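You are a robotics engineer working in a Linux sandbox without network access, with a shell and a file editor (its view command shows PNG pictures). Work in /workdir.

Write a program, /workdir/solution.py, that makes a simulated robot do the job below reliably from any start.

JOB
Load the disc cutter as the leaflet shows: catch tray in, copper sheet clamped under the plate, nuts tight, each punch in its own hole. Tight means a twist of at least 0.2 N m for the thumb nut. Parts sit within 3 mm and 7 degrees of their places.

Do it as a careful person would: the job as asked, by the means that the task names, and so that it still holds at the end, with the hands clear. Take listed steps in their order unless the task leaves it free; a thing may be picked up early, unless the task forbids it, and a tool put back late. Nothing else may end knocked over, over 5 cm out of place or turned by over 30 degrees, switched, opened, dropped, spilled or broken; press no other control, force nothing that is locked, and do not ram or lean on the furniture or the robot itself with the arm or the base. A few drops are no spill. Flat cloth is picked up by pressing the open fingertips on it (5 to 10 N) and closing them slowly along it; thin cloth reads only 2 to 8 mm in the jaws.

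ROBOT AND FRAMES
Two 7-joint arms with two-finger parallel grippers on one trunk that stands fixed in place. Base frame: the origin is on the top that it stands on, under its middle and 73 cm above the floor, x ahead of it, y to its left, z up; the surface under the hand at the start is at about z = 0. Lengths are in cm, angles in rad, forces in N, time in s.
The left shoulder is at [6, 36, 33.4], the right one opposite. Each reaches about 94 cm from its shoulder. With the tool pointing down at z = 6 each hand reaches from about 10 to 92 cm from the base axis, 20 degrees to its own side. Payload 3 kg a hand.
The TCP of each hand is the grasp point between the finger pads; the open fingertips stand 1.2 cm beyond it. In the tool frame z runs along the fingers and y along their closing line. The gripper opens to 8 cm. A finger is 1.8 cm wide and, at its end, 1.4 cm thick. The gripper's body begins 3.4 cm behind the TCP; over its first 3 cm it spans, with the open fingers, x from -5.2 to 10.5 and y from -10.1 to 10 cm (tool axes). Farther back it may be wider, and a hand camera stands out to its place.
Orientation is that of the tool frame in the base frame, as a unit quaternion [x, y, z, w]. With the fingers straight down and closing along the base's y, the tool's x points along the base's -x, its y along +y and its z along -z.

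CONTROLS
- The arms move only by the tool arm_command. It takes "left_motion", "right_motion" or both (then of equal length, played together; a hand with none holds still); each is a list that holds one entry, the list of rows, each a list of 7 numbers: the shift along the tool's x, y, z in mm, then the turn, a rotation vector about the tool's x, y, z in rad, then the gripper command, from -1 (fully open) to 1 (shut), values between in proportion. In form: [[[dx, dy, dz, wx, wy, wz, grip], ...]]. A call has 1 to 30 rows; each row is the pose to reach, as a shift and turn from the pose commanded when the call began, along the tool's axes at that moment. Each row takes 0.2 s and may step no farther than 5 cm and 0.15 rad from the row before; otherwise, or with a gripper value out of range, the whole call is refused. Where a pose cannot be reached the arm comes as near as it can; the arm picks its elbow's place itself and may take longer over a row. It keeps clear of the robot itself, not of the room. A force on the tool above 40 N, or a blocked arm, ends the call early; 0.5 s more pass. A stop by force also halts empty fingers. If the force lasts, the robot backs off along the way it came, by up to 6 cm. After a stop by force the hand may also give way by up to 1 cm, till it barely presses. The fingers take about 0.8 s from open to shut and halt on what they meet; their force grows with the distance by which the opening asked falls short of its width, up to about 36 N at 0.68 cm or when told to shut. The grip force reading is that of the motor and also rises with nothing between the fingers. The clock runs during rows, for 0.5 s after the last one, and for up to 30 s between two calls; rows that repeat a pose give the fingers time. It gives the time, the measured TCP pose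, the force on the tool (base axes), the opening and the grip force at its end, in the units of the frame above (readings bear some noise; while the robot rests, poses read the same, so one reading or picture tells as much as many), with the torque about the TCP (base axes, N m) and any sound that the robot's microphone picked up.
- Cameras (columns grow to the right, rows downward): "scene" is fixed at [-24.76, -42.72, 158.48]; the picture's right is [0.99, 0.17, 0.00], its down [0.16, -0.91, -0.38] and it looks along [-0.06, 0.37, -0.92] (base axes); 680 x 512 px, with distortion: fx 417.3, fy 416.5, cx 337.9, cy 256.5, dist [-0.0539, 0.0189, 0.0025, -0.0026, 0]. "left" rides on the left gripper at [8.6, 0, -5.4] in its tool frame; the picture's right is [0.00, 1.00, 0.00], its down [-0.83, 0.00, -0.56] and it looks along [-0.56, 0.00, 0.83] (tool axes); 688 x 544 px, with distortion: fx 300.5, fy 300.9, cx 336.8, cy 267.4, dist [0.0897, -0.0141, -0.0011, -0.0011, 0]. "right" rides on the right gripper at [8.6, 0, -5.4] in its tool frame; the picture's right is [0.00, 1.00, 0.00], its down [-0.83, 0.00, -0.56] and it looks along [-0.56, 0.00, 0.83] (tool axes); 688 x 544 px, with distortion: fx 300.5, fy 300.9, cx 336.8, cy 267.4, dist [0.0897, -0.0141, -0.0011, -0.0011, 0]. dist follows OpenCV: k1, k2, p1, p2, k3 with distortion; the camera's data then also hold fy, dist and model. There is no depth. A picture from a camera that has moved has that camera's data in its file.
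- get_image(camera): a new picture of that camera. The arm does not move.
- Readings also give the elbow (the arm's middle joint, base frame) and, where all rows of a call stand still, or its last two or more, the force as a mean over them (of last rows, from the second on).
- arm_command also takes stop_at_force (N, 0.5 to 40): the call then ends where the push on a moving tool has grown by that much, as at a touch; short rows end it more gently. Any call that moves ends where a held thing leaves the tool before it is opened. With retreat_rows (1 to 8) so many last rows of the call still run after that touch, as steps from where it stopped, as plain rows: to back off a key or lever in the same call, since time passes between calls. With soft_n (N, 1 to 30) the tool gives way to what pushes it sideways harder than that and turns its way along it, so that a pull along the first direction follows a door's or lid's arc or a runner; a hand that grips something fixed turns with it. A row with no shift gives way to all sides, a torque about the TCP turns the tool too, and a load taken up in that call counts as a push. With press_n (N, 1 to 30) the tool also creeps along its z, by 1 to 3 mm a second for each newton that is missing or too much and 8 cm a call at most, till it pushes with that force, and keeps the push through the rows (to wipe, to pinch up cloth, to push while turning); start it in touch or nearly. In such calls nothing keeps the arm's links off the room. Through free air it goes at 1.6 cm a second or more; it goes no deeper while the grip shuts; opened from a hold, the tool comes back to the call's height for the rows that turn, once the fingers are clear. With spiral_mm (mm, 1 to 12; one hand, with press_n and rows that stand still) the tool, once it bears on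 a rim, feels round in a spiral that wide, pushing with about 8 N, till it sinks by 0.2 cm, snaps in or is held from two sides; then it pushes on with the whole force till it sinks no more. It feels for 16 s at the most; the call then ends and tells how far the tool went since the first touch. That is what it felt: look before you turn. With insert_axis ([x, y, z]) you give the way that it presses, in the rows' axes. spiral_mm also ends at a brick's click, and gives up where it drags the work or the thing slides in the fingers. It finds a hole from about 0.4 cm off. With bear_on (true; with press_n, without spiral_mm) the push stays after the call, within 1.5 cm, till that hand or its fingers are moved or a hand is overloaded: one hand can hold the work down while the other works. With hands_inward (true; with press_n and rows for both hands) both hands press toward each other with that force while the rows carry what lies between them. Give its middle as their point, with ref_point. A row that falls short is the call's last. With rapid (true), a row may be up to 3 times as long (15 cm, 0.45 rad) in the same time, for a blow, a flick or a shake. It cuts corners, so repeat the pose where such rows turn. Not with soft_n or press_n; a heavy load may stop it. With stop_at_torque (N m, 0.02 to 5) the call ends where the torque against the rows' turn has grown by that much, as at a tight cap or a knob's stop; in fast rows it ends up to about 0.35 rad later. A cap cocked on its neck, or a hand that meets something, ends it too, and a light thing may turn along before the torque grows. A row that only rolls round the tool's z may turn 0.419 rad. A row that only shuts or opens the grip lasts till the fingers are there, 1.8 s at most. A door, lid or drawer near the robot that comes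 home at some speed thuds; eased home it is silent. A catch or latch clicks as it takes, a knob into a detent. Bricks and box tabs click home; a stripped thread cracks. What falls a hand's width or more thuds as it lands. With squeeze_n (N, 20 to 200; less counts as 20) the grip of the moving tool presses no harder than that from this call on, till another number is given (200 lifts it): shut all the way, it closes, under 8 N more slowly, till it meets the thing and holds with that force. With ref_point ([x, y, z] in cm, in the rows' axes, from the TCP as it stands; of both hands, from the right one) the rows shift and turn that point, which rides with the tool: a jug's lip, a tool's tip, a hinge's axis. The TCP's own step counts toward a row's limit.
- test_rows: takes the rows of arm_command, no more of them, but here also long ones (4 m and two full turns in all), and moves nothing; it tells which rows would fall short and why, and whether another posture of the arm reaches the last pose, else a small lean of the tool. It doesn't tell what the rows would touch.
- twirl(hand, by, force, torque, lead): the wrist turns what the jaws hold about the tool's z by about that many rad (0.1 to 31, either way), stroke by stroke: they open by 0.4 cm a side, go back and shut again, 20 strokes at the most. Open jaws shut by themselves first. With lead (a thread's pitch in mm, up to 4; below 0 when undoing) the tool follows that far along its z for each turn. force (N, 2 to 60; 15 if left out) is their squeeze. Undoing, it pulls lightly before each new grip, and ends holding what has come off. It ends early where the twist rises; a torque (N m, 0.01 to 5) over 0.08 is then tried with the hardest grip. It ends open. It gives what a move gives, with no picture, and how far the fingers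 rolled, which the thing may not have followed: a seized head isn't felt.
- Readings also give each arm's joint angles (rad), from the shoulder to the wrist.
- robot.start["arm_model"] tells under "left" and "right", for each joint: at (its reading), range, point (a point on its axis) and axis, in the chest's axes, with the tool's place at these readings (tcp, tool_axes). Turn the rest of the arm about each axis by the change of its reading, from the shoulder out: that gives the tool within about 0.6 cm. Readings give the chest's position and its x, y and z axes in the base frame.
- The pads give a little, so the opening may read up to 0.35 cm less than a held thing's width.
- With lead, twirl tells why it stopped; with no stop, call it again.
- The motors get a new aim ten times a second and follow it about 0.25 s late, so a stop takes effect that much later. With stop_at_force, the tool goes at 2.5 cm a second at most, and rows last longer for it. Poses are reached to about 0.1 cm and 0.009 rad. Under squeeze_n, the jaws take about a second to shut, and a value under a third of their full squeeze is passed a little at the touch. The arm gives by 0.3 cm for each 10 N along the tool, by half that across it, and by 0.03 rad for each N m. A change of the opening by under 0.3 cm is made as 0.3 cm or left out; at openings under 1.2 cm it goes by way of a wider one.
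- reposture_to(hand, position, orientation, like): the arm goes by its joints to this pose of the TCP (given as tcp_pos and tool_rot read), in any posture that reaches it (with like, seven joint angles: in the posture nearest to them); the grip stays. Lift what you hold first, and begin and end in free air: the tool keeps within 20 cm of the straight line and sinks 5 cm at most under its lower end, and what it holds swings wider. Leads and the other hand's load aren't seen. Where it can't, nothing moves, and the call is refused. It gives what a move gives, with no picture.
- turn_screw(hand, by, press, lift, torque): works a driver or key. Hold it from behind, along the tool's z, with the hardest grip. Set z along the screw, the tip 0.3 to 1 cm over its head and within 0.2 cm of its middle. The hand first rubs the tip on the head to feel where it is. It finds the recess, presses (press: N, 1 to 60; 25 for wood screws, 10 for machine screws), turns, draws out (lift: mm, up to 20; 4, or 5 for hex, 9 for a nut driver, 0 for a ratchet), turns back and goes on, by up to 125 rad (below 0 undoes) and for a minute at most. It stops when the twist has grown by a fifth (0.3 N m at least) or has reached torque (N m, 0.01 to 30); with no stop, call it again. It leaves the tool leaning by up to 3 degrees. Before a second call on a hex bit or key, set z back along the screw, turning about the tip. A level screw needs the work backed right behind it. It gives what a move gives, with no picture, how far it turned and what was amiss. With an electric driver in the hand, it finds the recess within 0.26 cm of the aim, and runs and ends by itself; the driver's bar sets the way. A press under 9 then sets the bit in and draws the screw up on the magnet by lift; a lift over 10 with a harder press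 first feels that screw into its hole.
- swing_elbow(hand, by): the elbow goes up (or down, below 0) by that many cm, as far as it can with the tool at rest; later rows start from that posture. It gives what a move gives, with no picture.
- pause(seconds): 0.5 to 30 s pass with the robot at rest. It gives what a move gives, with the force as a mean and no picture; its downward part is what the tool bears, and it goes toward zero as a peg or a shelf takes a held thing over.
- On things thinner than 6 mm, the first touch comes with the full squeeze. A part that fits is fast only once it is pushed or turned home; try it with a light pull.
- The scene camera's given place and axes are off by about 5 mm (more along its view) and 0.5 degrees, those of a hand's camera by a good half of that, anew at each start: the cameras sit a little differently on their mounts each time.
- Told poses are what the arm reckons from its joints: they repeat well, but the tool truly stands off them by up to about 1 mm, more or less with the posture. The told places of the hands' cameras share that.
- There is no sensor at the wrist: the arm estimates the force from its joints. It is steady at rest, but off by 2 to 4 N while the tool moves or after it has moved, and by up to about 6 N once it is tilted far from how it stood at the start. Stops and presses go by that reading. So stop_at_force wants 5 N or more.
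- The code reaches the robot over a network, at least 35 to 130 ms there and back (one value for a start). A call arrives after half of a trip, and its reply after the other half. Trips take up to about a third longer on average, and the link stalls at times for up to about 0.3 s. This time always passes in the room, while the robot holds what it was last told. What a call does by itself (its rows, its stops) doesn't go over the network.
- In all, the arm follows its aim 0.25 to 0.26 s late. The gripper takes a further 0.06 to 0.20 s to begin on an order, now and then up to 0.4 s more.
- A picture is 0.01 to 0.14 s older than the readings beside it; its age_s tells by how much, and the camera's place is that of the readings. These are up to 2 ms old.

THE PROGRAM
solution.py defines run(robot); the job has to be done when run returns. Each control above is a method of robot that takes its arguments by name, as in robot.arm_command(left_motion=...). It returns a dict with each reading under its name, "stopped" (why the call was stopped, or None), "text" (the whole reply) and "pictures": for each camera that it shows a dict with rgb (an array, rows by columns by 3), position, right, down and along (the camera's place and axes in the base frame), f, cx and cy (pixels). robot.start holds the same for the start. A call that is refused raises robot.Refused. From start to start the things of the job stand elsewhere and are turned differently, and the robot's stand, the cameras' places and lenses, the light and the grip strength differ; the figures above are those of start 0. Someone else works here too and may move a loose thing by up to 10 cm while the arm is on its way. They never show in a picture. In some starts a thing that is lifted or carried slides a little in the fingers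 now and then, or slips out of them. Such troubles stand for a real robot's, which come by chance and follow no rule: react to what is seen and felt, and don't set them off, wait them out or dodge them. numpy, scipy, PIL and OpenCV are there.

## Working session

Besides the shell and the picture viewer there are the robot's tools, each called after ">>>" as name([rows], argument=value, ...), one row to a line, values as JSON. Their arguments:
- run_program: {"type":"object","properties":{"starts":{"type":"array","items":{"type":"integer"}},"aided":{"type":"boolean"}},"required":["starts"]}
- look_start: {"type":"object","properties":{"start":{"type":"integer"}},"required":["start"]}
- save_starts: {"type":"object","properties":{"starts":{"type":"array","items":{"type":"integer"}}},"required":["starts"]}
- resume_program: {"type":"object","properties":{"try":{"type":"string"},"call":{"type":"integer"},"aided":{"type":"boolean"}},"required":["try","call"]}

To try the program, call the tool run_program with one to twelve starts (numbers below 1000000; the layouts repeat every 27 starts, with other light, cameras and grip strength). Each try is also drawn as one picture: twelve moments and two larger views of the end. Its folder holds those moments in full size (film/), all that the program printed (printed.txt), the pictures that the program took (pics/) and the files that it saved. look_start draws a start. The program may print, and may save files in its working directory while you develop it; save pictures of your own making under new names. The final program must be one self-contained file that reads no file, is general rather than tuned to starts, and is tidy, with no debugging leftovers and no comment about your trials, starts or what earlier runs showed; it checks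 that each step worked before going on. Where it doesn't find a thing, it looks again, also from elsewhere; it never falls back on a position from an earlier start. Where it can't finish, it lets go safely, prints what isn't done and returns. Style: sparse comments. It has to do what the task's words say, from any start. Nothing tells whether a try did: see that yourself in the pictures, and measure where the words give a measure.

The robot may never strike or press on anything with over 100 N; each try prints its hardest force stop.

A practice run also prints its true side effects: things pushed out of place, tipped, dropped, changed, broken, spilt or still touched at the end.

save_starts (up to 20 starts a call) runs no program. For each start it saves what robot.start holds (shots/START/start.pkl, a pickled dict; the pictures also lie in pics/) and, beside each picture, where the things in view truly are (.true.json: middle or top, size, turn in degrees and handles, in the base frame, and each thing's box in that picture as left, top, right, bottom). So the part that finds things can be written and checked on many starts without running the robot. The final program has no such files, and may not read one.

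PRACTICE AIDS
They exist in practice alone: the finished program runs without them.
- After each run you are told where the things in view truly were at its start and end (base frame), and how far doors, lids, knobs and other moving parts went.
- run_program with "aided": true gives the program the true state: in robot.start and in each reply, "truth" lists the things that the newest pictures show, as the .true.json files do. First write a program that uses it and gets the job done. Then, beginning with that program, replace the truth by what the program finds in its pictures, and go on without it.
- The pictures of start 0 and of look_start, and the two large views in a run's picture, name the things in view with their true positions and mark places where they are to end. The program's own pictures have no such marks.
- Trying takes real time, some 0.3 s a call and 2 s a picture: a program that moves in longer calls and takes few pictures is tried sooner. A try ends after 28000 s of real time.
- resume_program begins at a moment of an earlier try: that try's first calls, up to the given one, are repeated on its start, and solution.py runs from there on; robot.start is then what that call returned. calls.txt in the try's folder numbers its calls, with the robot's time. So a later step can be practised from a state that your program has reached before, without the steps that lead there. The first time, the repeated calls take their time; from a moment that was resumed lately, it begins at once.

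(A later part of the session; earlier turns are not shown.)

```bash
cd /workdir && cat src/i_job.py
```

```text
# ---------------------------------------------------------------- the job

OVERVIEWS = (((37, -2, 33), 0, 20), ((30, 8, 36), 0, 15), ((40, -18, 36), 20, 15))
SURVEY = (((2, 26, 30), 0, 20), ((14, 25, 30), 0, 8), ((-6, 9, 30), 180, 12), ((-8, -6, 26), 90, 5),
          ((3, 0, 15), 0, 0), ((0, 1, 15), 90, 0), ((-3, 0, 15), 180, 0))
SEARCH = (((0, 12, 22), 0, 5), ((20, 30, 32), -30, 0), ((-14, 0, 24), 135, 5), ((4, 30, 24), 150, 10), ((6, 2, 22), 45, 10))
THREAD_PITCH, STROKE = 0.125, 2.4
SNUG, ENOUGH, TIGHT = 0.08, 0.22, 0.3


def entry_of(part):
    """How far above its seat a part may first touch the cutter."""
    return {TRAY: 2.0, SHEET: STUD_TOP - DIE_TOP, PLATE: STUD_TOP - SHEET_TOP, NUT: NUT_DROP}.get(part.shape, PLATE_TOP - SHEET_TOP)


class Job:
    def __init__(self, robot):
        self.link = Link(robot)
        self.left, self.right = arms = [Arm(self.link, name) for name in HANDS]
        self.left.other, self.right.other = self.right, self.left
        self.bench = Bench(trunk_of(arms))
        self.chooser = Chooser(self.bench, arms[::-1])
        self.arm = self.right
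        self.held = self.grip = self.taken = self.origin = self.inspector = None

    # ---- moving and looking

    def planner(self, arm):
        return Planner(arm, arm.other, arm.other.joints, self.bench, [self.held])

    def park(self, arm):
        """Take the arm out of the way; at a pinch it is left to the robot to keep clear of itself."""
        planner = self.planner(arm)
        if np.abs(arm.joints - REST).max() > 0.05 and not planner.travel(REST):
            planner.other, planner.trunk = [], []
            if not planner.travel(REST):
                raise Trouble(f'the {arm.name} arm found no way back')

    def go(self, arm, posture):
        self.park(arm.other)
        self.arm = arm
        return self.planner(arm).travel(posture)

    def view_from(self, tools, *arms):
        """A list with the view from the first of these tool poses that an arm gets to, or an empty one."""
        for arm in arms or (self.arm, self.arm.other):
            for posture in Planner(arm, arm.other, REST, self.bench).lookouts(tools)[:3]:
                if self.go(arm, posture):
                    arm.jaws(8)
                    return [arm.look()]
        return []

    def tour(self, stations):
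        views = []
        for arm in (self.arm, self.arm.other):
            for (x, y, z), yaw, lean in stations:
                tools = [self.bench.board @ pose((x + dx, arm.side * (y - dy), z + dz), tool_axes(-arm.side * yaw, lean))
                         for dx, dy, dz in ((0, 0, 0), (0, 0, 3), (3, 3, 3), (-4, 3, 3), (6, 6, 3), (10, 6, 3))]
                views += self.view_from(tools, arm)
        return views

    def close_views(self, part):
        """Views of a part from two sides; those of a lying punch face its ends."""
        along = math.degrees(math.atan2(part.T[1, 2], part.T[0, 2])) if tilt_of(part.T) > 10 else 0
        views = []
        for direction in (0, 180) if part.size and tilt_of(part.T) > 45 else (45, 135):
            views += self.view_from([pose(part.middle, tool_axes(along + direction + off, lean)) @ pose(-back * Z)
                                     for off in (0, 30, -30, 60, -60, 180) for lean in (-12, 8) for back in (10, 14)])
        return views

    def first_look(self):
        for arm in (self.left, self.right):
            arm.move(moved(arm.tool, max(1, 37 - arm.tool[2, 3]) * Z), pace=3)
        views = []
        for place, yaw, lean in OVERVIEWS:
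            views += self.view_from([pose(place, tool_axes(yaw, lean))], self.right)
            if views and self.bench.find_board(views):
                return views
        raise Trouble('the work board was not found')

    def survey(self):
        """Find everything that is not in its seat."""
        bench, self.inspector = self.bench, None
        views = (self.first_look() if bench.board is None else []) + self.tour(SURVEY)
        if not bench.find_cutter(views):
            views += self.tour(SEARCH)
            if not bench.find_cutter(views):
                raise Trouble('the cutter was not found')
        for lens in (self.left.lens, self.right.lens):
            if not lens.mount.any():
                fit(CUTTER, bench.cutter.T, [view for view in views if view.lens is lens], LEVEL, (12, 8, 5, 3, 2, 2), lens=lens)
        bench.track_cutter(views, LEVEL)
        bench.board = fit(BOARD, bench.board, views, LEVEL, (5, 3))
        bench.find_surroundings(views)
        near = nearest_views(views, bench.cutter.middle)
        for part in bench.parts:
            if part.T is not None and not part.done and not (part.tried and bench.take_as_seated(part, near)):
                part.T = None
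        if bench.plate.done and not bench.sheet.done:
            bench.plate.done = bench.plate.tried = False
            bench.sheet.T, bench.sheet.score = bench.seats(bench.sheet)[0], 1.0
        bench.find_parts(views)
        if any(part.T is None for part in bench.parts):
            views += self.tour(SEARCH)
            bench.find_parts(views)
        doubtful = [part for part in bench.parts if part.T is not None and not part.done
                    and (part.score < 0.5 or tilt_of(part.T) > (1 if part.size or part.shape is NUT else 20))]
        for part in doubtful:
            views += self.close_views(part)
        for part in doubtful:
            part.T = None
        if doubtful:
            bench.find_parts(views)
        if bench.sheet.home is None:
            bench.sheet.home = bench.sheet.T

    # ---- taking and putting

    def hold(self, T):
        """Note the pose that the held part has now."""
        self.held.T = T
        self.grip.tool = inverse(T) @ self.arm.tool
        self.arm.load = apply(inverse(self.grip.tool), self.held.shape.points[::2])

    def grasp(self, arm, part, grip):
        """Note that the jaws have shut on the part, which draws it square between them."""
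        gripped = inverse(arm.tool) @ part.T @ grip.tool
        squared = pose(gripped[:3, 3] * [1, 0, 1], swing_onto(gripped[:3, 1], Y) @ gripped[:3, :3])
        self.arm, self.held, self.grip = arm, part, grip
        self.hold(arm.tool @ squared @ inverse(grip.tool))
        self.taken = grip.tool

    def reach_for(self, arm, part, grip, end):
        """Bring the open jaws around the part."""
        bench, hover = self.bench, end.T @ grip.approach @ pose(-HOVER * Z)
        if not (self.go(arm, end.posture) and arm.reaches(end.T @ grip.approach)):
            self.chooser.barred.append((arm, hover))
            return False
        arm.jaws(grip.opening)
        part.T, views = end.T, []
        for _ in range(2):
            views.append(arm.look())
            if not bench.track(part, views):
                raise Trouble(f'the {part.name} is not where it was')
            if len(views) == 1 and apart(part.T, end.T)[0] > 0.8:
                return False
            tool = part.T @ grip.approach
            tool = moved(tool, max(0.15 - gap(apply(tool, finger_points(grip.opening)), bench.supports()), 0) * Z)
            if apart(tool, arm.tool)[0] > 0.07 and not arm.ease(*[tool @ pose(-4 * Z), tool][len(views) - 1:]):
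                self.chooser.barred.append((arm, hover))
                raise Trouble(f'the fingers did not get around the {part.name}')
        return True

    def take(self, move):
        arm, part, grip = move.arm, move.part, copy.copy(move.grip)
        if not self.reach_for(arm, part, grip, move.pick):
            return False
        arm.jaws(0, squeeze_n=grip.squeeze)
        if part.size == grip.width:
            same = min(self.bench.punches, key=lambda punch: abs(punch.size - 0.04 - arm.width))
            if arm.width > 0.7 and not same.done:
                part.T, same.T = same.T, part.T
                part, grip.width = same, same.size
        if abs(arm.width - grip.width + 0.05) > 0.25:
            raise Trouble(f'the jaws did not shut properly on the {part.name}')
        grip.askew |= part.shape is PLATE and tilt_of(part.T) > 3
        self.origin, part.tried = part.T, False
        self.grasp(arm, part, grip)
        way = [T @ self.grip.tool for T in self.chooser.way_out(part, part.T)]
        if not arm.ease(way[0], way[-1], force=18) and apart(arm.tool, way[-1])[0] > 2:
            raise Trouble(f'the {part.name} did not come free')
        return True

    def sight(self, final):
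        """Measure how the part sits in the fingers, and where the cutter is."""
        arm, part, bench = self.arm, self.held, self.bench
        view = arm.look()
        if arm.width < self.grip.width - 0.5:
            raise Trouble(f'the {part.name} is no longer in the fingers')
        self.hold(arm.tool @ inverse(self.grip.tool))
        others = bench.screens(part)
        if not self.grip.askew and agreement(part.shape, part.T, [view], others)[1] > 20:
            score, T = fit_in_jaws(part.shape, arm.tool @ inverse(self.taken), part.T, view, others)
            if score > 0.2:
                self.hold(T)
        if final and not bench.track_cutter([view]):
            raise Trouble('the cutter is not where it was')
        return view

    def hand_over(self):
        """Pass a part that was taken lying to the other hand, which takes it by its top."""
        giver, taker, part = self.arm, self.arm.other, self.held
        self.sight(False)
        relay = relay_for(part.size, self.grip.tool)
        postures = relay and self.chooser.meeting(giver, part, self.grip, relay)
        if not (postures and self.go(giver, postures[0]) and self.planner(taker).travel(postures[1])):
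            raise Trouble('the hands could not be brought together')
        taker.jaws(relay.opening)
        views = [self.sight(False), taker.look()]
        score, T = best_fit(part.shape, [part.T], views, (0.4, 0.4, 0.4, 4, 4, 4), finger_solids(giver.tool, giver.width))
        if score > 0.35:
            self.hold(T)
        hover = part.T @ relay.tool @ pose(-HOVER * Z)
        there = taker.ease(hover) and taker.ease(part.T @ relay.tool, pace=0.3)
        if there:
            taker.jaws(0, squeeze_n=relay.squeeze)
        if not there or abs(taker.width - relay.width + 0.03) > 0.17:
            taker.jaws(relay.opening)
            taker.ease(hover, force=12)
            raise Trouble(f'the {part.name} could not be passed on')
        self.grasp(taker, part, relay)
        giver.load = NOTHING
        giver.jaws(relay.width + 1.2)
        giver.ease(giver.tool @ pose(-HOVER * Z), force=12)

    def lower(self, goal, final):
        """Bring the part down from just above the goal; True if it got there."""
        arm, part = self.arm, self.held
        tool = goal @ self.grip.tool

        def short():
            return arm.tool[2, 3] - tool[2, 3]

        if final and part is self.bench.tray:
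            front, _, home = (T @ self.grip.tool for T in run_in(part, goal, final)[-3:])
            if arm.ease(front, pace=0.15) and (arm.ease(home, pace=0.25) or apart(arm.tool, home)[0] < 0.4):
                return True
            arm.ease(front, force=12)
            return False
        if part is self.bench.sheet:
            return arm.ease(moved(tool, -0.02 * Z), pace=0.12, force=7)
        if not final:
            arm.ease(moved(tool, -1.2 * Z), pace=0.12, force=7)
            return True
        for force in (7, 10, 14):
            if arm.ease(moved(tool, -0.9 * Z), pace=0.12, force=force):
                return False
            if short() < 0.35:
                break
            if short() > entry_of(part) - 0.3:
                arm.wait(3, press_n=10, spiral_mm=3, insert_axis=(-arm.tool[2, :3]).tolist())
                break
        return short() < 0.45

    def put(self, end, goals, final):
        """Set the held part down at the end that was planned, or at another goal if it has slid."""
        arm, part, bench = self.arm, self.held, self.bench
        entry = (entry_of(part) if final else 0.6) + 0.6
        planned, failures = self.grip.tool, 0
        self.sight(False)
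        for _ in range(10):
            if end is None or not all(np.less(apart(planned, self.grip.tool), (0.3, 5))):
                goals = self.chooser.seats(part) if final else goals
                end, planned = self.chooser.place_end(arm, part, self.grip, goals, final, bench.parts), self.grip.tool
                if end is None:
                    break
            if not self.go(arm, end.posture):
                self.chooser.barred.append((arm, run_in(part, end.T, final)[0] @ planned))
                end = None
                continue
            frame = inverse(bench.cutter.T)
            for look in range(4):
                self.sight(final)
                goal = bench.cutter.T @ frame @ end.T
                above = run_in(part, goal, final)[0] @ pose((entry - HOVER) * Z) @ self.grip.tool
                correction = apart(arm.tool, above)
                steady = all(np.less(apart(planned, self.grip.tool), (0.3, 5)))
                if not steady or not arm.ease(above) or look and correction[0] < 0.2 and correction[1] < 1.5:
                    break
            end.T = goal
            if steady and apart(arm.tool, above)[0] < 0.2 and self.lower(goal, final):
                return self.release()
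            arm.ease(run_in(part, goal, final)[0] @ planned, force=15)
            failures += steady
            if failures == 3:
                break
        raise Trouble(f'the {part.name} could not be set down where it should go')

    def release(self):
        arm, part = self.arm, self.held
        part.T = arm.tool @ inverse(self.grip.tool)
        self.held, arm.load = None, NOTHING
        arm.jaws(min(self.grip.width + 1.0, 8))
        arm.ease(arm.tool @ pose(-HOVER * Z), force=12)

    def inspect(self, *arms):
        """A view of the whole cutter from its front."""
        bench = self.bench
        tools = [bench.cutter.T @ pose((x, y, z), tool_axes(yaw, 0))
                 for yaw in (0, 25, -25, 180) for x, y, z in ((2, 0, 16), (2, -4, 16), (5, -6, 18))]
        views = self.view_from(tools, *arms)
        if not views or not bench.track_cutter(views):
            raise Trouble('the cutter could not be checked')
        self.inspector = self.arm
        return views

    def confirm(self, part):
        """Check that the part is in its seat, and that those beside it have not been shifted."""
        bench, views = self.bench, self.inspect()
        if not bench.take_as_seated(part, views):
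            raise Trouble(f'the {part.name} is not properly in its place')
        for other in [bench.sheet] if part is bench.plate else bench.punches if part.size else []:
            if other.done and other is not part and not bench.check_seat(other, views):
                other.done = False
                raise Trouble(f'the {other.name} has shifted')

    def carry_out(self, move):
        if move.final and move.part.shape in (TRAY, SHEET, PLATE) and self.inspector is not move.arm:
            # These parts hide the cutter while they are held, and each arm reckons places a little differently.
            place = inverse(self.bench.cutter.T) @ move.place.T
            self.inspect(move.arm, move.arm.other)
            move.place.T = self.bench.cutter.T @ place
        if not self.take(move):
            return
        part = self.held
        part.tried = move.final
        if move.grip.relay:
            self.hand_over()
        self.put(move.place if part is move.part or not move.final else None, move.goals, move.final)
        if move.final:
            return self.confirm(part)
        part.T = self.bench.levelled(part, part.T)
        if not self.bench.track(part, [self.arm.look()]):
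            raise Trouble(f'the {part.name} did not stay where it was put')

    # ---- the nuts

    def wind_up(self, by, height):
        """Roll the open hand back, so that a stroke stays in the middle of the wrist's range and the elbow keeps its place."""
        arm = self.arm
        back, sink = arm.chain.middle[6] - by / 2 - arm.joints[6], arm.tool[2, 3] - height
        arm.roll([(sink * share, back * share, arm.opening) for share in np.linspace(0, 1, 12)])

    def spin(self, way):
        """Run the nut between the open fingers so far down its free thread."""
        arm, angle = self.arm, math.tau * way / THREAD_PITCH
        count = math.ceil(angle / STROKE)
        by, sink, shares = angle / count, way / count, [*np.linspace(0, 1, 7), 1]
        self.wind_up(by, arm.tool[2, 3])
        for _ in range(count):
            arm.roll([(sink * share, by * share, 0) for share in shares]
                     + [(sink, by * share, arm.opening) for share in shares[::-1]], squeeze_n=20)

    def twirl(self, by, torque, height):
        """One stroke on the nut between the open fingers; True if it took the torque."""
        self.wind_up(by, height)
        reply = self.link.call('twirl', hand=self.arm.name, by=by, torque=torque, force=15 if torque == SNUG else 40,
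                               lead=math.copysign(10 * THREAD_PITCH, by))
        return 'twist' in (reply['stopped'] or '')

    def rise_of(self, nut):
        """Look how high a nut stands over the plate."""
        bench, views = self.bench, [self.arm.look()]
        if not (bench.track_cutter(views) and bench.check_seat(nut, views)):
            nut.done, nut.twist = False, 0
            raise Trouble('a nut is not on its stud')
        return max(nut.T[2, 3] - bench.seats(nut)[0][2, 3], 0)

    def screw(self, nut, torque):
        """Turn a nut down its stud till it takes this torque or the fingers slip. One that is only snug is eased again."""
        bench, grip = self.bench, Grip(pose(1.7 * Z, tool_axes(0)), 2 * NUT_RADIUS, play=1.2)
        ends = [(self.chooser.pick_end(arm, nut, grip, bench.parts), arm) for arm in (self.right, self.left)]
        end, arm = min((e for e in ends if e[0]), key=lambda e: e[0].cost + (e[1] is self.left), default=(None, None))
        if end is None or not self.go(arm, end.posture):
            raise Trouble('no hand gets to a nut on its stud')
        arm.jaws(grip.opening)
        way = max(self.rise_of(nut) - 0.1, 0.01)
        seat = min(bench.seats(nut), key=lambda T: apart(T, nut.T)[0]) @ grip.tool
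        if not arm.ease(pose(seat[:3, 3] + way * Z, end.T[:3, :3] @ grip.tool[:3, :3])):
            raise Trouble('the fingers did not get around a nut')
        self.spin(way)
        arm.wait(squeeze_n=200)
        twirl = functools.partial(self.twirl, height=seat[2, 3])
        felt = any(twirl(STROKE, torque) for _ in range(6))
        if torque < TIGHT:
            twirl(-3, TIGHT)
        elif not felt:
            # A weak grip slips first: ease the nut, feel it take the least that will do, then turn till the grip slips again.
            twirl(-1.2, TIGHT)
            felt = any(twirl(STROKE, ENOUGH) for _ in range(4))
            twirl(STROKE, TIGHT)
        arm.ease(arm.tool @ pose(-HOVER * Z), force=12)
        if self.rise_of(nut) > 0.25:
            raise Trouble('a nut did not screw down')
        nut.twist, nut.felt = torque, felt

    def tighten(self):
        """Both nuts go down before either is tight, or the plate would tip up about the sheet's end."""
        one, two = self.bench.nuts
        for nut, torque in ((two, SNUG), (one, TIGHT), (two, TIGHT)):
            if nut.twist < torque:
                self.screw(nut, torque)

    # ---- the whole

    def step(self):
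        """Do the next thing that is needed; False when all is done."""
        bench = self.bench
        for stage in ([bench.tray], [bench.sheet], [bench.plate], bench.nuts, bench.punches):
            waiting = [part for part in stage if not part.done]
            if waiting:
                known = sorted((part for part in waiting if part.T is not None), key=lambda part: part.failures // 3)
                moves = (self.chooser.next_move(part) for part in known)
                move = next((move for move in moves if move), None)
                if move is None:
                    self.chooser.barred.clear()
                    raise Trouble(f'the {waiting[0].name} ' + ('cannot be taken' if known else 'was not found'))
                try:
                    self.carry_out(move)
                except Trouble:
                    move.part.failures += 1
                    if move.part.failures > 1:
                        self.chooser.barred.append((move.arm, move.pick.T @ move.grip.approach @ pose(-HOVER * Z)))
                    raise
                return True
            if stage is bench.nuts and any(nut.twist < TIGHT for nut in stage):
                self.tighten()
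                return True
        return False

    def clear_hands(self):
        """Put down what is held, open the jaws and rise."""
        arm, part = self.arm, self.held
        if part and arm.width > self.grip.width - 0.5:
            try:
                part.tried = False
                arm.ease(moved(arm.tool, 2 * Z), force=15)
                spots = self.chooser.spots(part, lying=bool(part.size) and abs(self.grip.tool[2, 2]) < 0.6)
                self.put(None, spots + [(self.bench.levelled(part, self.origin), 1)], False)
            except Trouble:
                if arm.width > self.grip.width - 0.5:
                    arm.ease(moved(arm.tool, (1.4 - arm.tool[2, 3]) * Z), pace=0.2, force=6)
        self.held, arm.load = None, NOTHING
        if arm.opening == 0:
            arm.jaws(min(arm.width + 1.2, 8))
        if arm.tool[2, 3] < 14:
            back = arm.tool @ pose(-4 * Z)
            arm.ease(back, moved(back, max(14 - back[2, 3], 1) * Z), force=12)

    def undone(self):
        names = [part.name for part in self.bench.parts if not part.done]
        loose = any(nut.twist < TIGHT or not nut.felt for nut in self.bench.nuts)
        return [f'{name} not in place' for name in names] + ['nuts not felt to be tight'] * loose

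    def work(self):
        troubles, known = [], False
        for _ in range(90):
            try:
                if not known:
                    self.clear_hands()
                    self.survey()
                    known = True
                if not self.step():
                    break
            except Trouble as trouble:
                print(f'Trouble: {trouble}.')
                troubles, known = troubles + [str(trouble)], False
                if len(troubles) > 16 or troubles.count(troubles[-1]) > 4:
                    break


def run(robot):
    job = Job(robot)
    job.work()
    try:
        job.clear_hands()
        job.park(job.arm)
    except Trouble as trouble:
        print(f'While leaving: {trouble}.')
    print('Not done: ' + ', '.join(job.undone()) + '.' if job.undone() else 'The disc cutter is loaded.')
```

```bash
cd /workdir && cat src/f_drive.py src/g_plan.py
```

```text
# ---------------------------------------------------------------- driving an arm

class Link:
    """The robot and its latest readings."""

    def __init__(self, robot):
        self.robot, self.reading = robot, robot.start

    def call(self, name, **arguments):
        reply = getattr(self.robot, name)(**arguments)
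        if 'time_s' in reply:
            self.reading = reply
        if 'left the tool' in (reply.get('stopped') or ''):
            raise Trouble('a part slipped out of the fingers')
        return reply


class Arm:
    def __init__(self, link, name):
        start = link.robot.start
        self.link, self.name = link, name
        self.chain = Chain(start['arm_model'][name], pose(start['chest position'], np.array(start['chest axes']).T))
        self.side = np.sign(self.chain.shoulder[1])
        self.lens, self.other = Lens(), None
        self.opening, self.load = 8.0, NOTHING

    def read(self, what):
        return np.array(self.link.reading[f'{self.name}_{what}'], float)

    @property
    def tool(self):
        return pose(self.read('tcp_pos'), Rotation.from_quat(self.read('tool_rot')).as_matrix())

    @property
    def joints(self):
        return self.read('joint angles')

    @property
    def width(self):
        return float(self.read('width'))

    def rows(self, goals, pace):
        """Rows that lead through the goals in straight lines, pace cm to a row."""
        here, last, rows = inverse(self.tool), np.eye(4), []
        for goal in goals:
            goal = here @ goal
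            shift, twist = goal[:3, 3] - last[:3, 3], rotvec(last[:3, :3].T @ goal[:3, :3])
            count = max(1, math.ceil(np.linalg.norm(shift) / pace), math.ceil(np.linalg.norm(twist) / 0.1))
            for part in np.arange(1, count + 1) / count:
                axes = last[:3, :3] @ Rotation.from_rotvec(part * twist).as_matrix()
                rows.append([*(10 * (last[:3, 3] + part * shift)).tolist(), *rotvec(axes).tolist(), 1 - self.opening / 4])
            last = goal
        return rows

    def command(self, rows, **options):
        return self.link.call('arm_command', **{self.name + '_motion': [rows]}, **options)

    def move(self, *goals, pace=2.5, rest=0, **options):
        """Straight moves; returns why they were stopped, or None."""
        rows = self.rows(goals, pace)
        while len(rows) + rest > 30:
            pace *= 1.3
            rows = self.rows(goals, pace)
        return self.command(rows + rows[-1:] * rest, **options)['stopped']

    def wait(self, count=1, **options):
        return self.command([[0, 0, 0, 0, 0, 0, 1 - self.opening / 4]] * count, **options)['stopped']

    def roll(self, steps, **options):
        """Steps on the tool's own axis, each as its shift, its angle and the opening."""
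        rows = [[0, 0, float(10 * shift), 0, 0, float(angle), 1 - opening / 4] for shift, angle, opening in steps]
        if self.command(rows, **options)['stopped']:
            raise Trouble(f'the {self.name} hand was stopped as it turned')

    def ease(self, *goals, pace=0.5, force=8):
        """Straight moves that end at a touch; True if the tool got there."""
        before = self.read('contact_force')
        stopped = self.move(*goals, pace=pace, rest=1, stop_at_force=force)
        if stopped and np.linalg.norm(self.read('contact_force') - before) < 0.5 * force and len(goals) == 1:
            self.move(*goals, pace=min(pace, 0.2), rest=1, stop_at_force=force)
        distance, angle = apart(self.tool, goals[-1])
        return distance < 0.3 and angle < 2

    def jaws(self, opening, **options):
        if opening != self.opening:
            self.opening = float(opening)
            self.wait(2, **options)

    def reaches(self, *goals):
        reply = self.link.call('test_rows', **{self.name + '_motion': [self.rows(goals, 3.0)[:30]]})
        return 'fall short' not in reply['text']

    def swing(self, q):
        """Go by the joints to a posture; False where the robot refuses."""
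        goal = self.chain.forward(q[None])[0][0]
        try:
            reply = self.link.call('reposture_to', hand=self.name, position=goal[:3, 3].tolist(), like=q.tolist(),
                                   orientation=Rotation.from_matrix(goal[:3, :3]).as_quat().tolist())
        except self.link.robot.Refused:
            return False
        if reply['stopped']:
            raise Trouble(f'the {self.name} arm was stopped on its way: {reply["stopped"]}')
        return True

    def look(self):
        self.wait()
        picture = self.link.call('get_image', camera=self.name)['pictures'][self.name]
        return View(picture, self.lens, self.tool, self.width)



# ---------------------------------------------------------------- ways for an arm

REST = np.array([0.45, -0.25, -0.4, 1.6, -0.1, 2.1, -0.5])
TWISTS = (0.3, 0.0, 0.7, 1.1, -0.4)


def trunk_of(arms):
    """The pole between the arms, and their feet."""
    solids = [rod(pose(), 5, 0, 7.5), rod(pose((-4, 0, 0)), 3, 0, 110)]
    for arm in arms:
        T = pose(arm.chain.shoulder * [1, 1, 0])
        solids += [rod(T, 8, 0, 28), Solid(T, (-16, -9.5, 0), (3.5, 9.5, 5))]
    return solids


def room_beside(tools, width, solids):
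    """Room between the hand at these poses and the solids, beyond what must be kept."""
    return np.minimum(gap(carried(tools, HAND_BODY), solids, most=2) - 0.3,
                      gap(carried(tools, finger_points(width)), solids, most=2) - 0.12)


class Planner:
    """Finds postures and ways for one arm among the solids on the bench, with the other arm standing still."""

    def __init__(self, arm, other, other_joints, bench, without=()):
        self.arm, self.chain = arm, arm.chain
        self.room, self.things, self.supports = bench.room(), bench.things(*without), bench.supports()
        self.trunk = bench.trunk[:2] + [foot.grown(1.4) for foot in bench.trunk[2:]]
        tool, centres = other.chain.spheres(other_joints[None])
        _, points, axes = other.chain.forward(other_joints[None])
        self.other = [rod(pose(c), r - 0.8, 0.8 - r, r - 0.8) for c, r in zip(centres[0], Chain.RADII)]
        self.other += [Solid(tool[0], (-5.3, -10.4, -12), (11.3, 10.4, FINGERTIP)),
                       rod(pose(points[0, 1], swing_onto(Z, axes[0, 1])), 7, -12, 12)]

    def link_room(self, q):
        _, centres = self.chain.spheres(q)
        return np.minimum.reduce([gap(centres, self.room, Chain.RADII) - 2.0,
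                                  gap(centres, self.things + self.supports, Chain.RADII) - 0.5,
                                  gap(centres[:, 4:], self.trunk + self.other, Chain.RADII[4:]) - 1.2,
                                  gap(centres[:, :4], self.trunk[:2] + self.other, Chain.RADII[:4]) - 2.0])

    def hand_room(self, tools, width):
        """Room around the hand, beyond what must be kept; negative where it would touch."""
        body, fingers = carried(tools, HAND_BODY), carried(tools, finger_points(width))
        room = np.minimum.reduce([room_beside(tools, width, self.things), gap(body, self.supports + self.room, most=2) - 0.3,
                                  gap(fingers, self.room + self.trunk, most=2) - 0.4,
                                  gap(body[:, ::2], self.trunk + self.other, most=2) - 0.3])
        floor = gap(fingers, self.supports, most=0.2) - 0.1
        return np.where(floor < 0, np.minimum(room, floor), room)

    def postures(self, paths):
        """For paths (n, k, 4, 4) of tool poses, the best posture at each first pose and its worth (< 0: none)."""
        count = len(paths)
        best, worth = np.zeros((count, 7)), np.full(count, -1.0)
        for twist in TWISTS:
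            todo = np.flatnonzero(worth < 0.8)
            if not len(todo):
                break
            start, room = self.chain.solve(paths[todo, 0], self.chain.guess(paths[todo, 0], twist), True)
            q, value = start, np.ones(len(todo))
            for k in range(paths.shape[1]):
                if k:
                    q, room = self.chain.solve(paths[todo, k], q, rounds=5)
                value = np.minimum.reduce([value, (room - 0.07) / 0.3, self.link_room(q) / 2.5])
            better = value > worth[todo] + 0.05 * (worth[todo] > 0)
            best[todo[better]], worth[todo[better]] = start[better], value[better]
        return best, worth

    def leg_is_clear(self, a, b):
        """Whether the straight way between two postures keeps its distance, or at least that of its ends."""
        q = np.linspace(a, b, max(5, math.ceil(np.abs(b - a).max() / 0.05)))
        links = self.link_room(q)
        if links.min() < min(-0.3, links[0] - 0.1):
            return False
        tools = self.chain.forward(q)[0]
        points = carried(tools, np.concatenate([hand_points(self.arm.width)[::2], self.arm.load]))
        away = np.linalg.norm(tools[:, None, :3, 3] - tools[[0, -1], :3, 3], axis=2)
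        for solids, kept in ((self.things + self.supports + self.room, 2.0), (self.trunk + self.other, 1.5)):
            room = gap(points, solids)
            if (room < np.minimum((np.minimum(room[[0, -1]], 1.0) - 0.1 + 0.2 * away).min(1), kept)).any():
                return False
        return points[..., 2].min() > -0.5

    def stopovers(self, q):
        """Postures above the given one, and toward the open middle of the bench."""
        tool = self.chain.forward(q[None])[0][0]
        outward = unit((tool[:3, 3] - self.chain.shoulder) * [1, 1, 0])
        inward = unit(np.array([30, 0, 0]) - tool[:3, 3] * [1, 1, 0])
        shifts = [6 * Z, 12 * Z, 8 * Z + 7 * inward, 8 * Z + 6 * outward, 20 * Z + 8 * inward, 10 * Z + 16 * inward]
        found, room = self.chain.solve(np.array([moved(tool, s) for s in shifts]), np.tile(q, (len(shifts), 1)))
        return list(found[room > 0.06])

    def hubs(self, *ends):
        """Postures in free air, with the wrist rolled as at the ends."""
        side = self.arm.side
        places = ((34, 4, 26), (40, 22, 36), (26, -6, 24), (36, -12, 36), (44, 38, 42))
        tools = np.array([pose((x, side * y, z), tool_axes(-side * 70)) for x, y, z in places])
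        found, room = self.chain.solve(tools, self.chain.guess(tools, 0.3), True)
        return [np.r_[q[:6], end[6]] for q in found[room > 0] for end in ends]

    def way(self, goal, refused):
        """The shortest clear way to a posture as a list of postures, or None."""
        start = self.arm.joints
        nodes = np.array([start, goal, *self.stopovers(start), *self.stopovers(goal), *self.hubs(start, goal)])
        length = np.abs(nodes[:, None] - nodes).max(2) + 0.6
        for leg in refused:
            length[np.ix_(*(np.abs(nodes - q).max(1) < 0.1 for q in leg))] = 0
        clear = set()
        while True:
            before, path = dijkstra(length, indices=0, return_predecessors=True)[1], [1]
            if before[1] < 0:
                return None
            while path[0]:
                path.insert(0, before[path[0]])
            for leg in zip(path, path[1:]):
                if leg not in clear and not self.leg_is_clear(*nodes[list(leg)]):
                    length[leg] = 0
                    break
                clear.add(leg)
            else:
                return nodes[path[1:]]

    def travel(self, goal):
        """Take the arm to a posture; False if there is no way."""
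        refused = []
        while len(refused) < 5:
            way = self.way(goal, refused)
            if way is None:
                break
            for q in way:
                here = self.arm.joints
                if np.abs(q - here).max() > 0.01 and not self.arm.swing(q):
                    refused.append((here, q))
                    break
            else:
                return True
        return False

    def lookouts(self, tools):
        """Postures for those of the tool poses that can be reached with room to spare."""
        tools = np.array(tools)
        postures, worth = self.postures(tools[:, None])
        return list(postures[(worth > 0) & (self.hand_room(tools, 8) > 0.8)])
```

```bash
cd /workdir && cat src/h_moves.py
```

```text
# ---------------------------------------------------------------- choosing grips and moves

class Grip:
    """The tool's pose in a part's frame.

    The open jaws may come to another pose, the approach, and draw the part over as they shut. A grip that is
    askew serves only to set the part down again. With a relay, the other hand takes the part over by that grip.
    """

    def __init__(self, tool, width, cost=0.0, play=1.6, approach=None, squeeze=40, askew=False, relay=None):
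        self.tool, self.width, self.cost, self.opening = tool, width, cost, min(width + play, 8)
        self.approach = tool if approach is None else approach
        self.squeeze, self.askew, self.relay = squeeze, askew, relay


def tool_at(point, yaw, lean, back=0.0, shift=0.0):
    return pose(point, tool_axes(yaw, lean)) @ pose((shift, 0, -back))


def lowest(lean):
    """The least height of the TCP over a surface."""
    return FINGERTIP * math.cos(math.radians(lean)) + 0.9 * abs(math.sin(math.radians(lean))) + 0.22


def tray_grips():
    by_tab = [Grip(tool_at((TAB_X, 0, lowest(lean) + rise), yaw, lean), 1.6, abs(lean) / 20 + 2 * rise + yaw / 600)
              for yaw in (0, 180) for lean in (0, 15, -15, 30, -30) for rise in (0, 0.5)]
    return by_tab + [Grip(tool_at((0, y, lowest(0) + rise), yaw, 0), 6.6, 3 + 2 * rise, squeeze=20)
                     for y in (2.5, -2.5) for yaw in (90, -90) for rise in (0, 0.5)]


def sheet_grips():
    return [Grip(tool_at((0, y, lowest(lean) - 1.1 + rise), 90, lean), 5.4, abs(y) / 5 + abs(lean) / 15 + 3 * rise, squeeze=20)
            for y in (0, 2, -2, 4, -4) for lean in (0, 15, -15) for rise in (0, 0.35, 0.6)]


def plate_grips():
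    """The plate is heavy, and would swing down in a grip far from its middle."""
    holds = [(0, 0)] + [(side * y, -side * lean) for side in (1, -1) for y, lean in ((1.2, 0), (1.2, 20), (2.4, 20))]
    sideways = [(0, 1.4)] + [(side * aside, 0.6 + 2 * aside) for side in (1, -1) for aside in (0.2, 0.45, 0.8, 1.2)]
    grips = []
    for (y, lean), yaw, rise, (aside, play), roll in itertools.product(holds, (90, -90), (0.03, 0.35), sideways, (0, 7, -7, 13, -13)):
        if not (roll and lean):
            tool = tool_at((0, y, lowest(lean) + rise - abs(roll) / 50), yaw, lean * yaw / 90)
            approach = pose(PLATE.middle, turn(Y, roll)) @ pose(aside * X - PLATE.middle) @ tool
            cost = abs(y) + abs(lean) / 12 + 2 * rise + 0.3 * (aside != 0) + abs(aside) + (roll != 0) + abs(roll) / 10
            grips.append(Grip(tool, 4.2, cost, play + abs(roll) / 80, approach, askew=roll != 0))
    return grips


def relay_for(size, tool):
    """The grip by which the other hand can take a punch of this size, or a nut, that is held at this pose; or None."""
    yaw = math.degrees(math.atan2(-tool[0, 1], tool[1, 1]))
    if size:
        grips = top_grips(size, yaw) + top_grips(size, yaw + 180)
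    else:
        grips = [Grip(tool_at((0, 0, 1.5), yaw + 90, 0), 2 * NUT_RADIUS)]
    width = grips[0].width
    giver = [solid.placed(tool) for solid in BODY_BLOCKS] + finger_solids(tool, width) + finger_solids(tool, width + 1.4)
    for grip in sorted(grips, key=lambda grip: grip.cost):
        if gap(apply(grip.tool, np.concatenate([hand_points(grip.opening), finger_points(width)])), giver) > 0.55 - 0.2 * (not size):
            return grip
    return None


def nut_grips():
    """A nut on its rim is let go half upright and falls the rest of the way; one upside down goes to the other hand."""
    width, holds = 2 * NUT_RADIUS, ((0.42, 0, 1.6), (0.7, 0, 1.0), (0.6, 0.45, 1.0), (0.6, -0.45, 1.0), (1.2, 0, 1.0))
    grips = [Grip(tool_at((0, 0, 1.0), 0, lean, back, shift), width, abs(lean) / 20 + 3 * (back - 0.42) + 2 * abs(shift), play)
             for lean in (0, 15, -15, 30, -30, 45, -45, 60, 70) for back, shift, play in holds]
    for (lean, leaning), back in itertools.product(((90, 42), (70, 30), (-72, -22)), (0.5, 0.9)):
        grips.append(Grip(tool_at((0, 0, 1.0), 0, leaning, back + 0.4), width, 5 + back + (lean < 0), 1.2,
                          tool_at((0, 0, 1.0), 0, lean, back), askew=True))
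    for lean, back in itertools.product((0, 15, -15, 30), (0.9, 1.15, 1.6)):
        tool = pose(NUT_HEIGHT * Z, turn(X, 180)) @ tool_at((0, 0, 0.55), 0, lean, back)
        grips.append(Grip(tool, width, 4 + abs(lean) / 20 + 2 * back, 1.2, relay=relay_for(None, tool)))
    return grips


def top_grips(size, yaw=0):
    return [Grip(tool_at((0, 0, z), yaw, lean), size, abs(lean) / 15 + 2 * (z - 4.3), play)
            for lean in (0, 15, -15, 30, -30) for z, play in ((4.3, 1.6), (4.8, 1.0))]


def rescue_grips(size):
    """A punch that lies in a tight spot can be taken by its ends or aslant, to be laid where there is more room."""
    ground = inverse(pose((0, -PUNCH_LENGTH / 2, size / 2), np.array([Z, X, Y]).T))
    grips = []
    for yaw, lean, rise in itertools.product((0, 180), (0, 20, -20), (0, size / 4)):
        cost, height = 6 + abs(lean) / 20 + 2 * rise, lowest(lean) + rise
        for shift in (0, 0.6, -0.6):
            grips.append(Grip(ground @ tool_at((shift, 0, height), yaw, lean), PUNCH_LENGTH, cost + abs(shift), 1.0, askew=True))
        for slant in (20, -20, 40, -40, 60, -60) * (lean == 0):
            play = (size + 2 * math.sin(math.radians(abs(slant)))) / math.cos(math.radians(slant)) - size + 0.7
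            tool, approach = (ground @ tool_at((0, 0, height), yaw + 90 + angle, 0) for angle in (0, slant))
            grips.append(Grip(tool, size, cost + 1 + abs(slant) / 30, play, approach, askew=True))
    return grips


def punch_grips(size):
    grips = top_grips(size) + rescue_grips(size)
    for lean, z in itertools.product((-90, 90, -75, 75, -105, 105, -120), (1.45, 2.0, 1.0, 2.8, 3.7)):
        tool = tool_at((0, 0, z), 0, lean, max(0.1, lowest(90 - abs(lean)) - size / 2))
        cost, relay = 3 + abs(abs(lean) - 90) / 30 + abs(z - 1.8) / 2, relay_for(size, tool)
        grips.append(Grip(tool, size, cost, 1.2))
        if relay:
            grips.append(Grip(tool, size, cost + relay.cost, 1.2, relay=relay))
    return grips


@functools.cache
def grips_for(part):
    """The ways to hold a part, the safest first."""
    makers = {TRAY: tray_grips, SHEET: sheet_grips, PLATE: plate_grips, NUT: nut_grips}
    grips = punch_grips(part.size) if part.size else makers[part.shape]()
    grips = [grip for grip in grips if gap(apply(grip.approach, hand_points(grip.opening)), part.shape.blocks) > 0.1]
    return sorted(grips, key=lambda grip: grip.cost)


def likenesses(part, T, step=15):
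    """The poses in which the part would lie just as it does at T."""
    if part.shape is NUT or part.size:
        if tilt_of(T) > 2:
            T = T @ pose(axes=turn(Z, math.degrees(math.atan2(T[2, 1], T[2, 0]))))
        turns = np.arange(0, 360, step) if abs(T[2, 2]) > 0.9 else (0, 180, 15, -15, 165, 195)
    else:
        turns = (0, 180) if part.shape is SHEET else (0,)
    return [T @ pose(axes=turn(Z, angle)) for angle in turns]


def run_in(part, goal, final):
    """The part's poses on its way from above down to the goal."""
    if final and part.shape is TRAY:
        return [goal @ pose((x, 0, z)) for x, z in [(-TRAY_RUN, z) for z in (HOVER, 4, 2, 0.1)] + [(-3, 0.1), (0, 0.1)]]
    return [moved(goal, z * Z) for z in (HOVER, 4, 2, 0)]


class End:
    """One end of a move: the part's pose there, the posture above it, and the parts that are in the way."""

    def __init__(self, T, posture, cost, blockers, swept):
        self.T, self.posture, self.cost, self.blockers, self.swept = T, posture, cost, blockers, swept


class Move:
    def __init__(self, part, arm, grip, pick, place, goals, final):
        self.part, self.arm, self.grip, self.pick, self.place, self.goals, self.final = part, arm, grip, pick, place, goals, final
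        self.cost = grip.cost + pick.cost + place.cost
        self.blockers = place.blockers + pick.blockers


class Chooser:
    """Decides which hand takes which part where, and by which grip."""

    def __init__(self, bench, arms):
        self.bench, self.arms, self.barred = bench, arms, []

    def loose(self, part):
        return [other for other in self.bench.parts if other is not part and other.T is not None and not other.done]

    def planner(self, arm, part):
        """One that knows only what can't be moved out of the way."""
        return Planner(arm, arm.other, REST, self.bench, [part] + self.loose(part))

    def way_out(self, part, T):
        """The part's poses as it is taken from its place."""
        inside = inverse(self.bench.cutter.T) @ T
        if part.shape is TRAY and -TRAY_RUN < inside[0, 3] < 1 and abs(inside[1, 3]) < 1 and inside[2, 3] < 2:
            T = moved(T, -(TRAY_RUN + inside[0, 3]) * self.bench.cutter.T[:3, 0])
            return [moved(T, z * Z) for z in (0.05, 2, 4, HOVER)]
        return [moved(T, z * Z) for z in (0.8, 2, 4, HOVER)]

    def best_end(self, arm, part, grip, poses, paths, widths, margin, costs, fixed):
        """The cheapest of the tool's paths, one for each pose; it carries the part where the width is None."""
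        loose, planner = self.loose(part), self.planner(arm, part)
        widths, carries = [grip.width if w is None else w for w in widths], [w is None for w in widths]
        paths, deepest = np.array(paths), len(widths) // 2
        alive = np.flatnonzero(paths[:, deepest, 2, 2] < -0.15)
        costs = costs + 3 * ramp(np.linalg.norm(paths[:, deepest, :2, 3] - arm.chain.shoulder[:2], axis=1), 60, 85)
        for tool in (tool for hand, tool in self.barred if hand is arm):
            alive = [i for i in alive if not all(np.less(apart(paths[i, 0], tool), (2, 12)))]
            costs += 1.5 * (np.linalg.norm(paths[:, 0, :3, 3] - tool[:3, 3], axis=1) < 6)
        alive, room = np.array(alive, int), np.full(len(paths), 7.0)
        for k in sorted(range(len(widths)), key=lambda k: abs(k - deepest)):
            room[alive] = np.minimum(room[alive], planner.hand_room(paths[alive, k], widths[k]))
            alive = alive[room[alive] > 0]
            if not len(alive):
                return None
        paths, room = paths[alive], room[alive]
        load = carried(paths[:, carries] @ inverse(grip.tool), part.shape.points).reshape(len(paths), -1, 3)
        blocked = np.zeros((len(paths), len(loose)), bool)
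        for i, other in enumerate(loose):
            if gap(paths[:, deepest, :3, 3], other.solids(), 12.0) < 2:
                beside = np.min([room_beside(paths[:, k], w, other.solids()) for k, w in enumerate(widths)], 0) - 0.1
                blocked[:, i] = (beside < 0) | (gap(load, other.solids()) < margin)
                room = np.where(blocked[:, i], room, np.minimum(room, beside))
        cost = 3 * ramp(room, 1.0, 0) ** 2 + 5 * blocked.sum(1) + costs[alive]
        usable = ~blocked[:, [other in fixed for other in loose]].any(1)
        order = [i for i in np.argsort(cost) if usable[i]]
        for batch in (order[:30], order[30:150]):
            if batch:
                postures, worth = planner.postures(paths[batch][:, sorted({0, deepest - 1, deepest, len(widths) - 1})])
                total = np.where(worth > 0, cost[batch] + 1.5 * (1 - worth) + 0.1 * np.abs(postures[:, 6] - arm.chain.middle[6]), np.inf)
                if np.isfinite(total.min()):
                    i = batch[total.argmin()]
                    swept = np.concatenate([carried(paths[i], hand_points(grip.opening)[::3]).reshape(-1, 3), load[i]])
                    blockers = [other for other, hit in zip(loose, blocked[i]) if hit]
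                    return End(poses[alive[i]], postures[total.argmin()], total.min(), blockers, swept)
        return None

    def pick_end(self, arm, part, grip, fixed):
        poses = likenesses(part, part.T)
        paths = [[T @ grip.approach @ pose(-back * Z) for back in (HOVER, 4.5, 3, 1.5, 0)]
                 + [lifted @ grip.approach for lifted in self.way_out(part, T)] for T in poses]
        return self.best_end(arm, part, grip, poses, paths, [grip.opening] * 5 + [None] * 4, -0.3, 0, fixed)

    def place_end(self, arm, part, grip, goals, final, fixed):
        rated = [(T, cost) for goal, cost in goals for T in likenesses(part, goal, 15 if final else 30)]
        if not rated:
            return None
        if not (final or part.size or part.shape is SHEET):
            drop = np.clip(0.2 - apply(grip.tool, finger_points(grip.width))[:, 2].min(), 0, 0.8)
            rated = [(moved(T, drop * Z), cost) for T, cost in rated]
        paths = [[step @ grip.tool for step in run_in(part, T, final)] for T, _ in rated]
        paths = [path + [path[-1] @ pose(-back * Z) for back in (0, 2.5, HOVER)] for path in paths]
        widths = [None] * (len(paths[0]) - 3) + [min(grip.width + 1.0, 8)] * 3
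        poses, costs = map(np.array, zip(*rated))
        if final and part.size:
            seated = [solid for other in self.bench.punches if other.done for solid in other.solids()]
            costs = costs + [2 * hidden(T[None, :3, 3] + 2 * Z, apply(T @ grip.tool, CAMERA) + 2 * Z, seated)[0] for T in poses]
        return self.best_end(arm, part, grip, poses, paths, widths, 0.6, costs, fixed)

    def fitting(self, part, grips):
        """Those of the grips for which a hand has room where the part lies."""
        poses, planner = np.array(likenesses(part, part.T)), self.planner(self.arms[0], part)
        size = max(1, 60 // len(poses))
        for batch in (grips[i:i + size] for i in range(0, len(grips), size)):
            tools = np.concatenate([poses @ grip.approach for grip in batch])
            room = planner.hand_room(tools, np.repeat([grip.opening for grip in batch], len(poses)))
            yield from itertools.compress(batch, ((room > 0) & (tools[:, 2, 2] < -0.15)).reshape(len(batch), -1).any(1))

    def best_move(self, part, goals, final, fixed):
        @functools.cache
        def place_end(arm, grip):
            return self.place_end(arm, part, grip, goals, final, fixed if final else self.bench.parts)

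        if not goals or final and part.shape is PLATE and tilt_of(part.T) > 3:
            return None
        best = None
        for grip in self.fitting(part, [grip for grip in grips_for(part) if not (final and grip.askew)]):
            if best and best.cost < grip.cost + 1.0 + 0.6 * (best.cost - best.grip.cost):
                break
            for arm in self.arms:
                pick = self.pick_end(arm, part, grip, fixed)
                if pick and (best is None or grip.cost + pick.cost < best.cost - 0.2):
                    place = place_end(arm.other, grip.relay) if grip.relay else place_end(arm, grip)
                    move = place and Move(part, arm, grip, pick, place, goals, final)
                    if move and (best is None or move.cost < best.cost):
                        best = move if not grip.relay or self.meeting(arm, part, grip, grip.relay) else best
        return best

    def meeting(self, giver, part, grip, relay):
        """Postures of both arms for passing a part in the air, or None."""
        across = unit(grip.tool[:3, 2] - relay.tool[:3, 2]) * -giver.side
        up = (grip.tool + relay.tool)[:3, :3] @ [0.2, 0, -1]
        ahead = unit(np.cross(across, up))
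        level = np.array([ahead, across, np.cross(ahead, across)])
        poses = np.array([pose((x, 0, 27), turn(Z, yaw) @ turn(X, tilt) @ level) for yaw in (0, 25, -25, 50, -50, 75, -75)
                          for tilt in (0, 20, -20) for x in (36, 30)])
        giving = np.stack([poses @ grip.tool, poses @ grip.tool @ pose(-HOVER * Z)], 1)
        taking = np.stack([poses @ relay.tool @ pose(-HOVER * Z), poses @ relay.tool], 1)
        first_, worth = self.planner(giver, part).postures(giving)
        worth = np.minimum(worth, self.planner(giver.other, part).postures(taking)[1])
        for i in np.argsort(-worth.round(1), kind='stable')[:(worth > 0).sum()]:
            second, free = Planner(giver.other, giver, first_[i], self.bench, [part]).postures(taking[i:i + 1])
            if free[0] > 0:
                return first_[i], second[0]
        return None

    def flat_places(self, part, attitudes):
        """Free places on the board and the bench top, each as its cost and the part's pose."""
        bench = self.bench
        taken = bench.things(part) + bench.room() + bench.trunk + bench.supports()[2:]
        if not bench.tray.done and part is not bench.tray:
            taken.append(Solid(bench.cutter.T, (-13, -7, 0), (0, 7, 9)))
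        grid = np.stack(np.meshgrid(np.arange(-23, 30, 1.5), np.arange(-36, 41, 1.5), 0), -1).reshape(-1, 3)
        grid = apply(bench.board, grid) * [1, 1, 0]
        reach = np.linalg.norm(grid[:, None] - [arm.chain.shoulder * [1, 1, 0] for arm in self.arms], axis=2)
        awkward = np.maximum(np.abs(reach - 48) - 12, 0).min(1) / 4 + np.linalg.norm(grid - bench.cutter.T[:3, 3], axis=1) / 40
        for axes in attitudes:
            T = pose(axes=bench.board[:3, :3] @ axes) @ pose(-part.shape.middle)
            T = moved(T, -apply(T, part.shape.points)[:, 2].min() * Z)
            points = apply(T, part.shape.points)
            points = points[::max(1, len(points) // 50)]
            wider = (points + 0.9 * unit(points * [1, 1, 0])) * [1, 1, 0]
            board = BOARD.solids(bench.board)[0].distance(grid[:, None] + wider + 0.4 * Z)
            ground = np.where(board.max(1) < 0, BOARD_TOP, np.where(board.min(1) > 0, 0, np.nan))
            flat = np.flatnonzero(np.isfinite(ground))
            places = grid[flat] + ground[flat, None] * Z
            room = gap(places[:, None] + points, taken)
            for i in np.flatnonzero(room > 1.5):
                yield awkward[flat[i]] + 3 * ramp(room[i], 7, 1.5), moved(T, places[i])

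    def spots(self, part, lying=False, needed=NOTHING, count=12):
        """Places to set the part down, clear of the needed room, with their costs."""
        if part.shape is SHEET:
            return [] if part.home is None else [(part.home, 0)]
        attitudes = headings(90, axes=turn(Y, 90)) if lying else [np.eye(3)] if part.size or part.shape is NUT else headings(90)
        found = list(self.flat_places(part, attitudes))
        if part.shape is PLATE:
            found += [(0, self.bench.board @ pose(BATTEN_TOP, axes)) for axes in headings(180)]
        kept = []
        for cost, T in sorted(found, key=first):
            fresh = all(apart(T, other)[0] > 4 or apart(T, other)[1] > 20 for other, _ in kept)
            if fresh and np.linalg.norm(T[:2, 3] - part.T[:2, 3]) + apart(T, part.T)[1] / 10 > 2 and gap(needed, part.shape.solids(T)) > 1.5:
                kept.append((T, cost))
                if len(kept) == count:
                    break
        return kept

    def springboards(self, part, spots, fixed):
        """The first few spots from which the part can go to its seat, with the cost of that added."""
        origin, good = part.T, []
        for T, cost in spots:
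            part.T = T
            move = self.best_move(part, self.seats(part), True, fixed)
            good += [(T, cost + move.cost)] if move else []
            if len(good) == 5:
                break
        part.T = origin
        return good

    def aside(self, part, final, fixed, needed):
        """A move that sets the part down elsewhere: upright, or a punch lying where it is easier to take."""
        for lying in (False, True)[:1 + bool(part.size and tilt_of(part.T) > 45)]:
            spots = self.spots(part, lying, needed, 24 if lying else 12)
            move = self.best_move(part, spots, False, fixed)
            if move and (final or lying):
                move = self.best_move(part, self.springboards(part, spots, fixed), False, fixed)
            if move:
                return move
        return None

    def seats(self, part):
        rise = (STUD_TOP - NUT_DROP - PLATE_TOP) * (part.shape is NUT)
        return [(moved(T, rise * Z), 0) for T in self.bench.seats(part)]

    def next_move(self, part, final=True, fixed=(), needed=NOTHING):
        """What to do now to get the part to its seat, or out of the way; None if nothing helps."""
        fixed = list(fixed)
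        while True:
            move = final and self.best_move(part, self.seats(part), True, fixed) or self.aside(part, final, fixed, needed)
            if not move or not move.blockers:
                return move
            swept = np.concatenate([needed, move.pick.swept, move.place.swept])
            clearing = self.next_move(move.blockers[0], False, fixed + [part], swept)
            if clearing:
                return clearing
            fixed.append(move.blockers[0])
```

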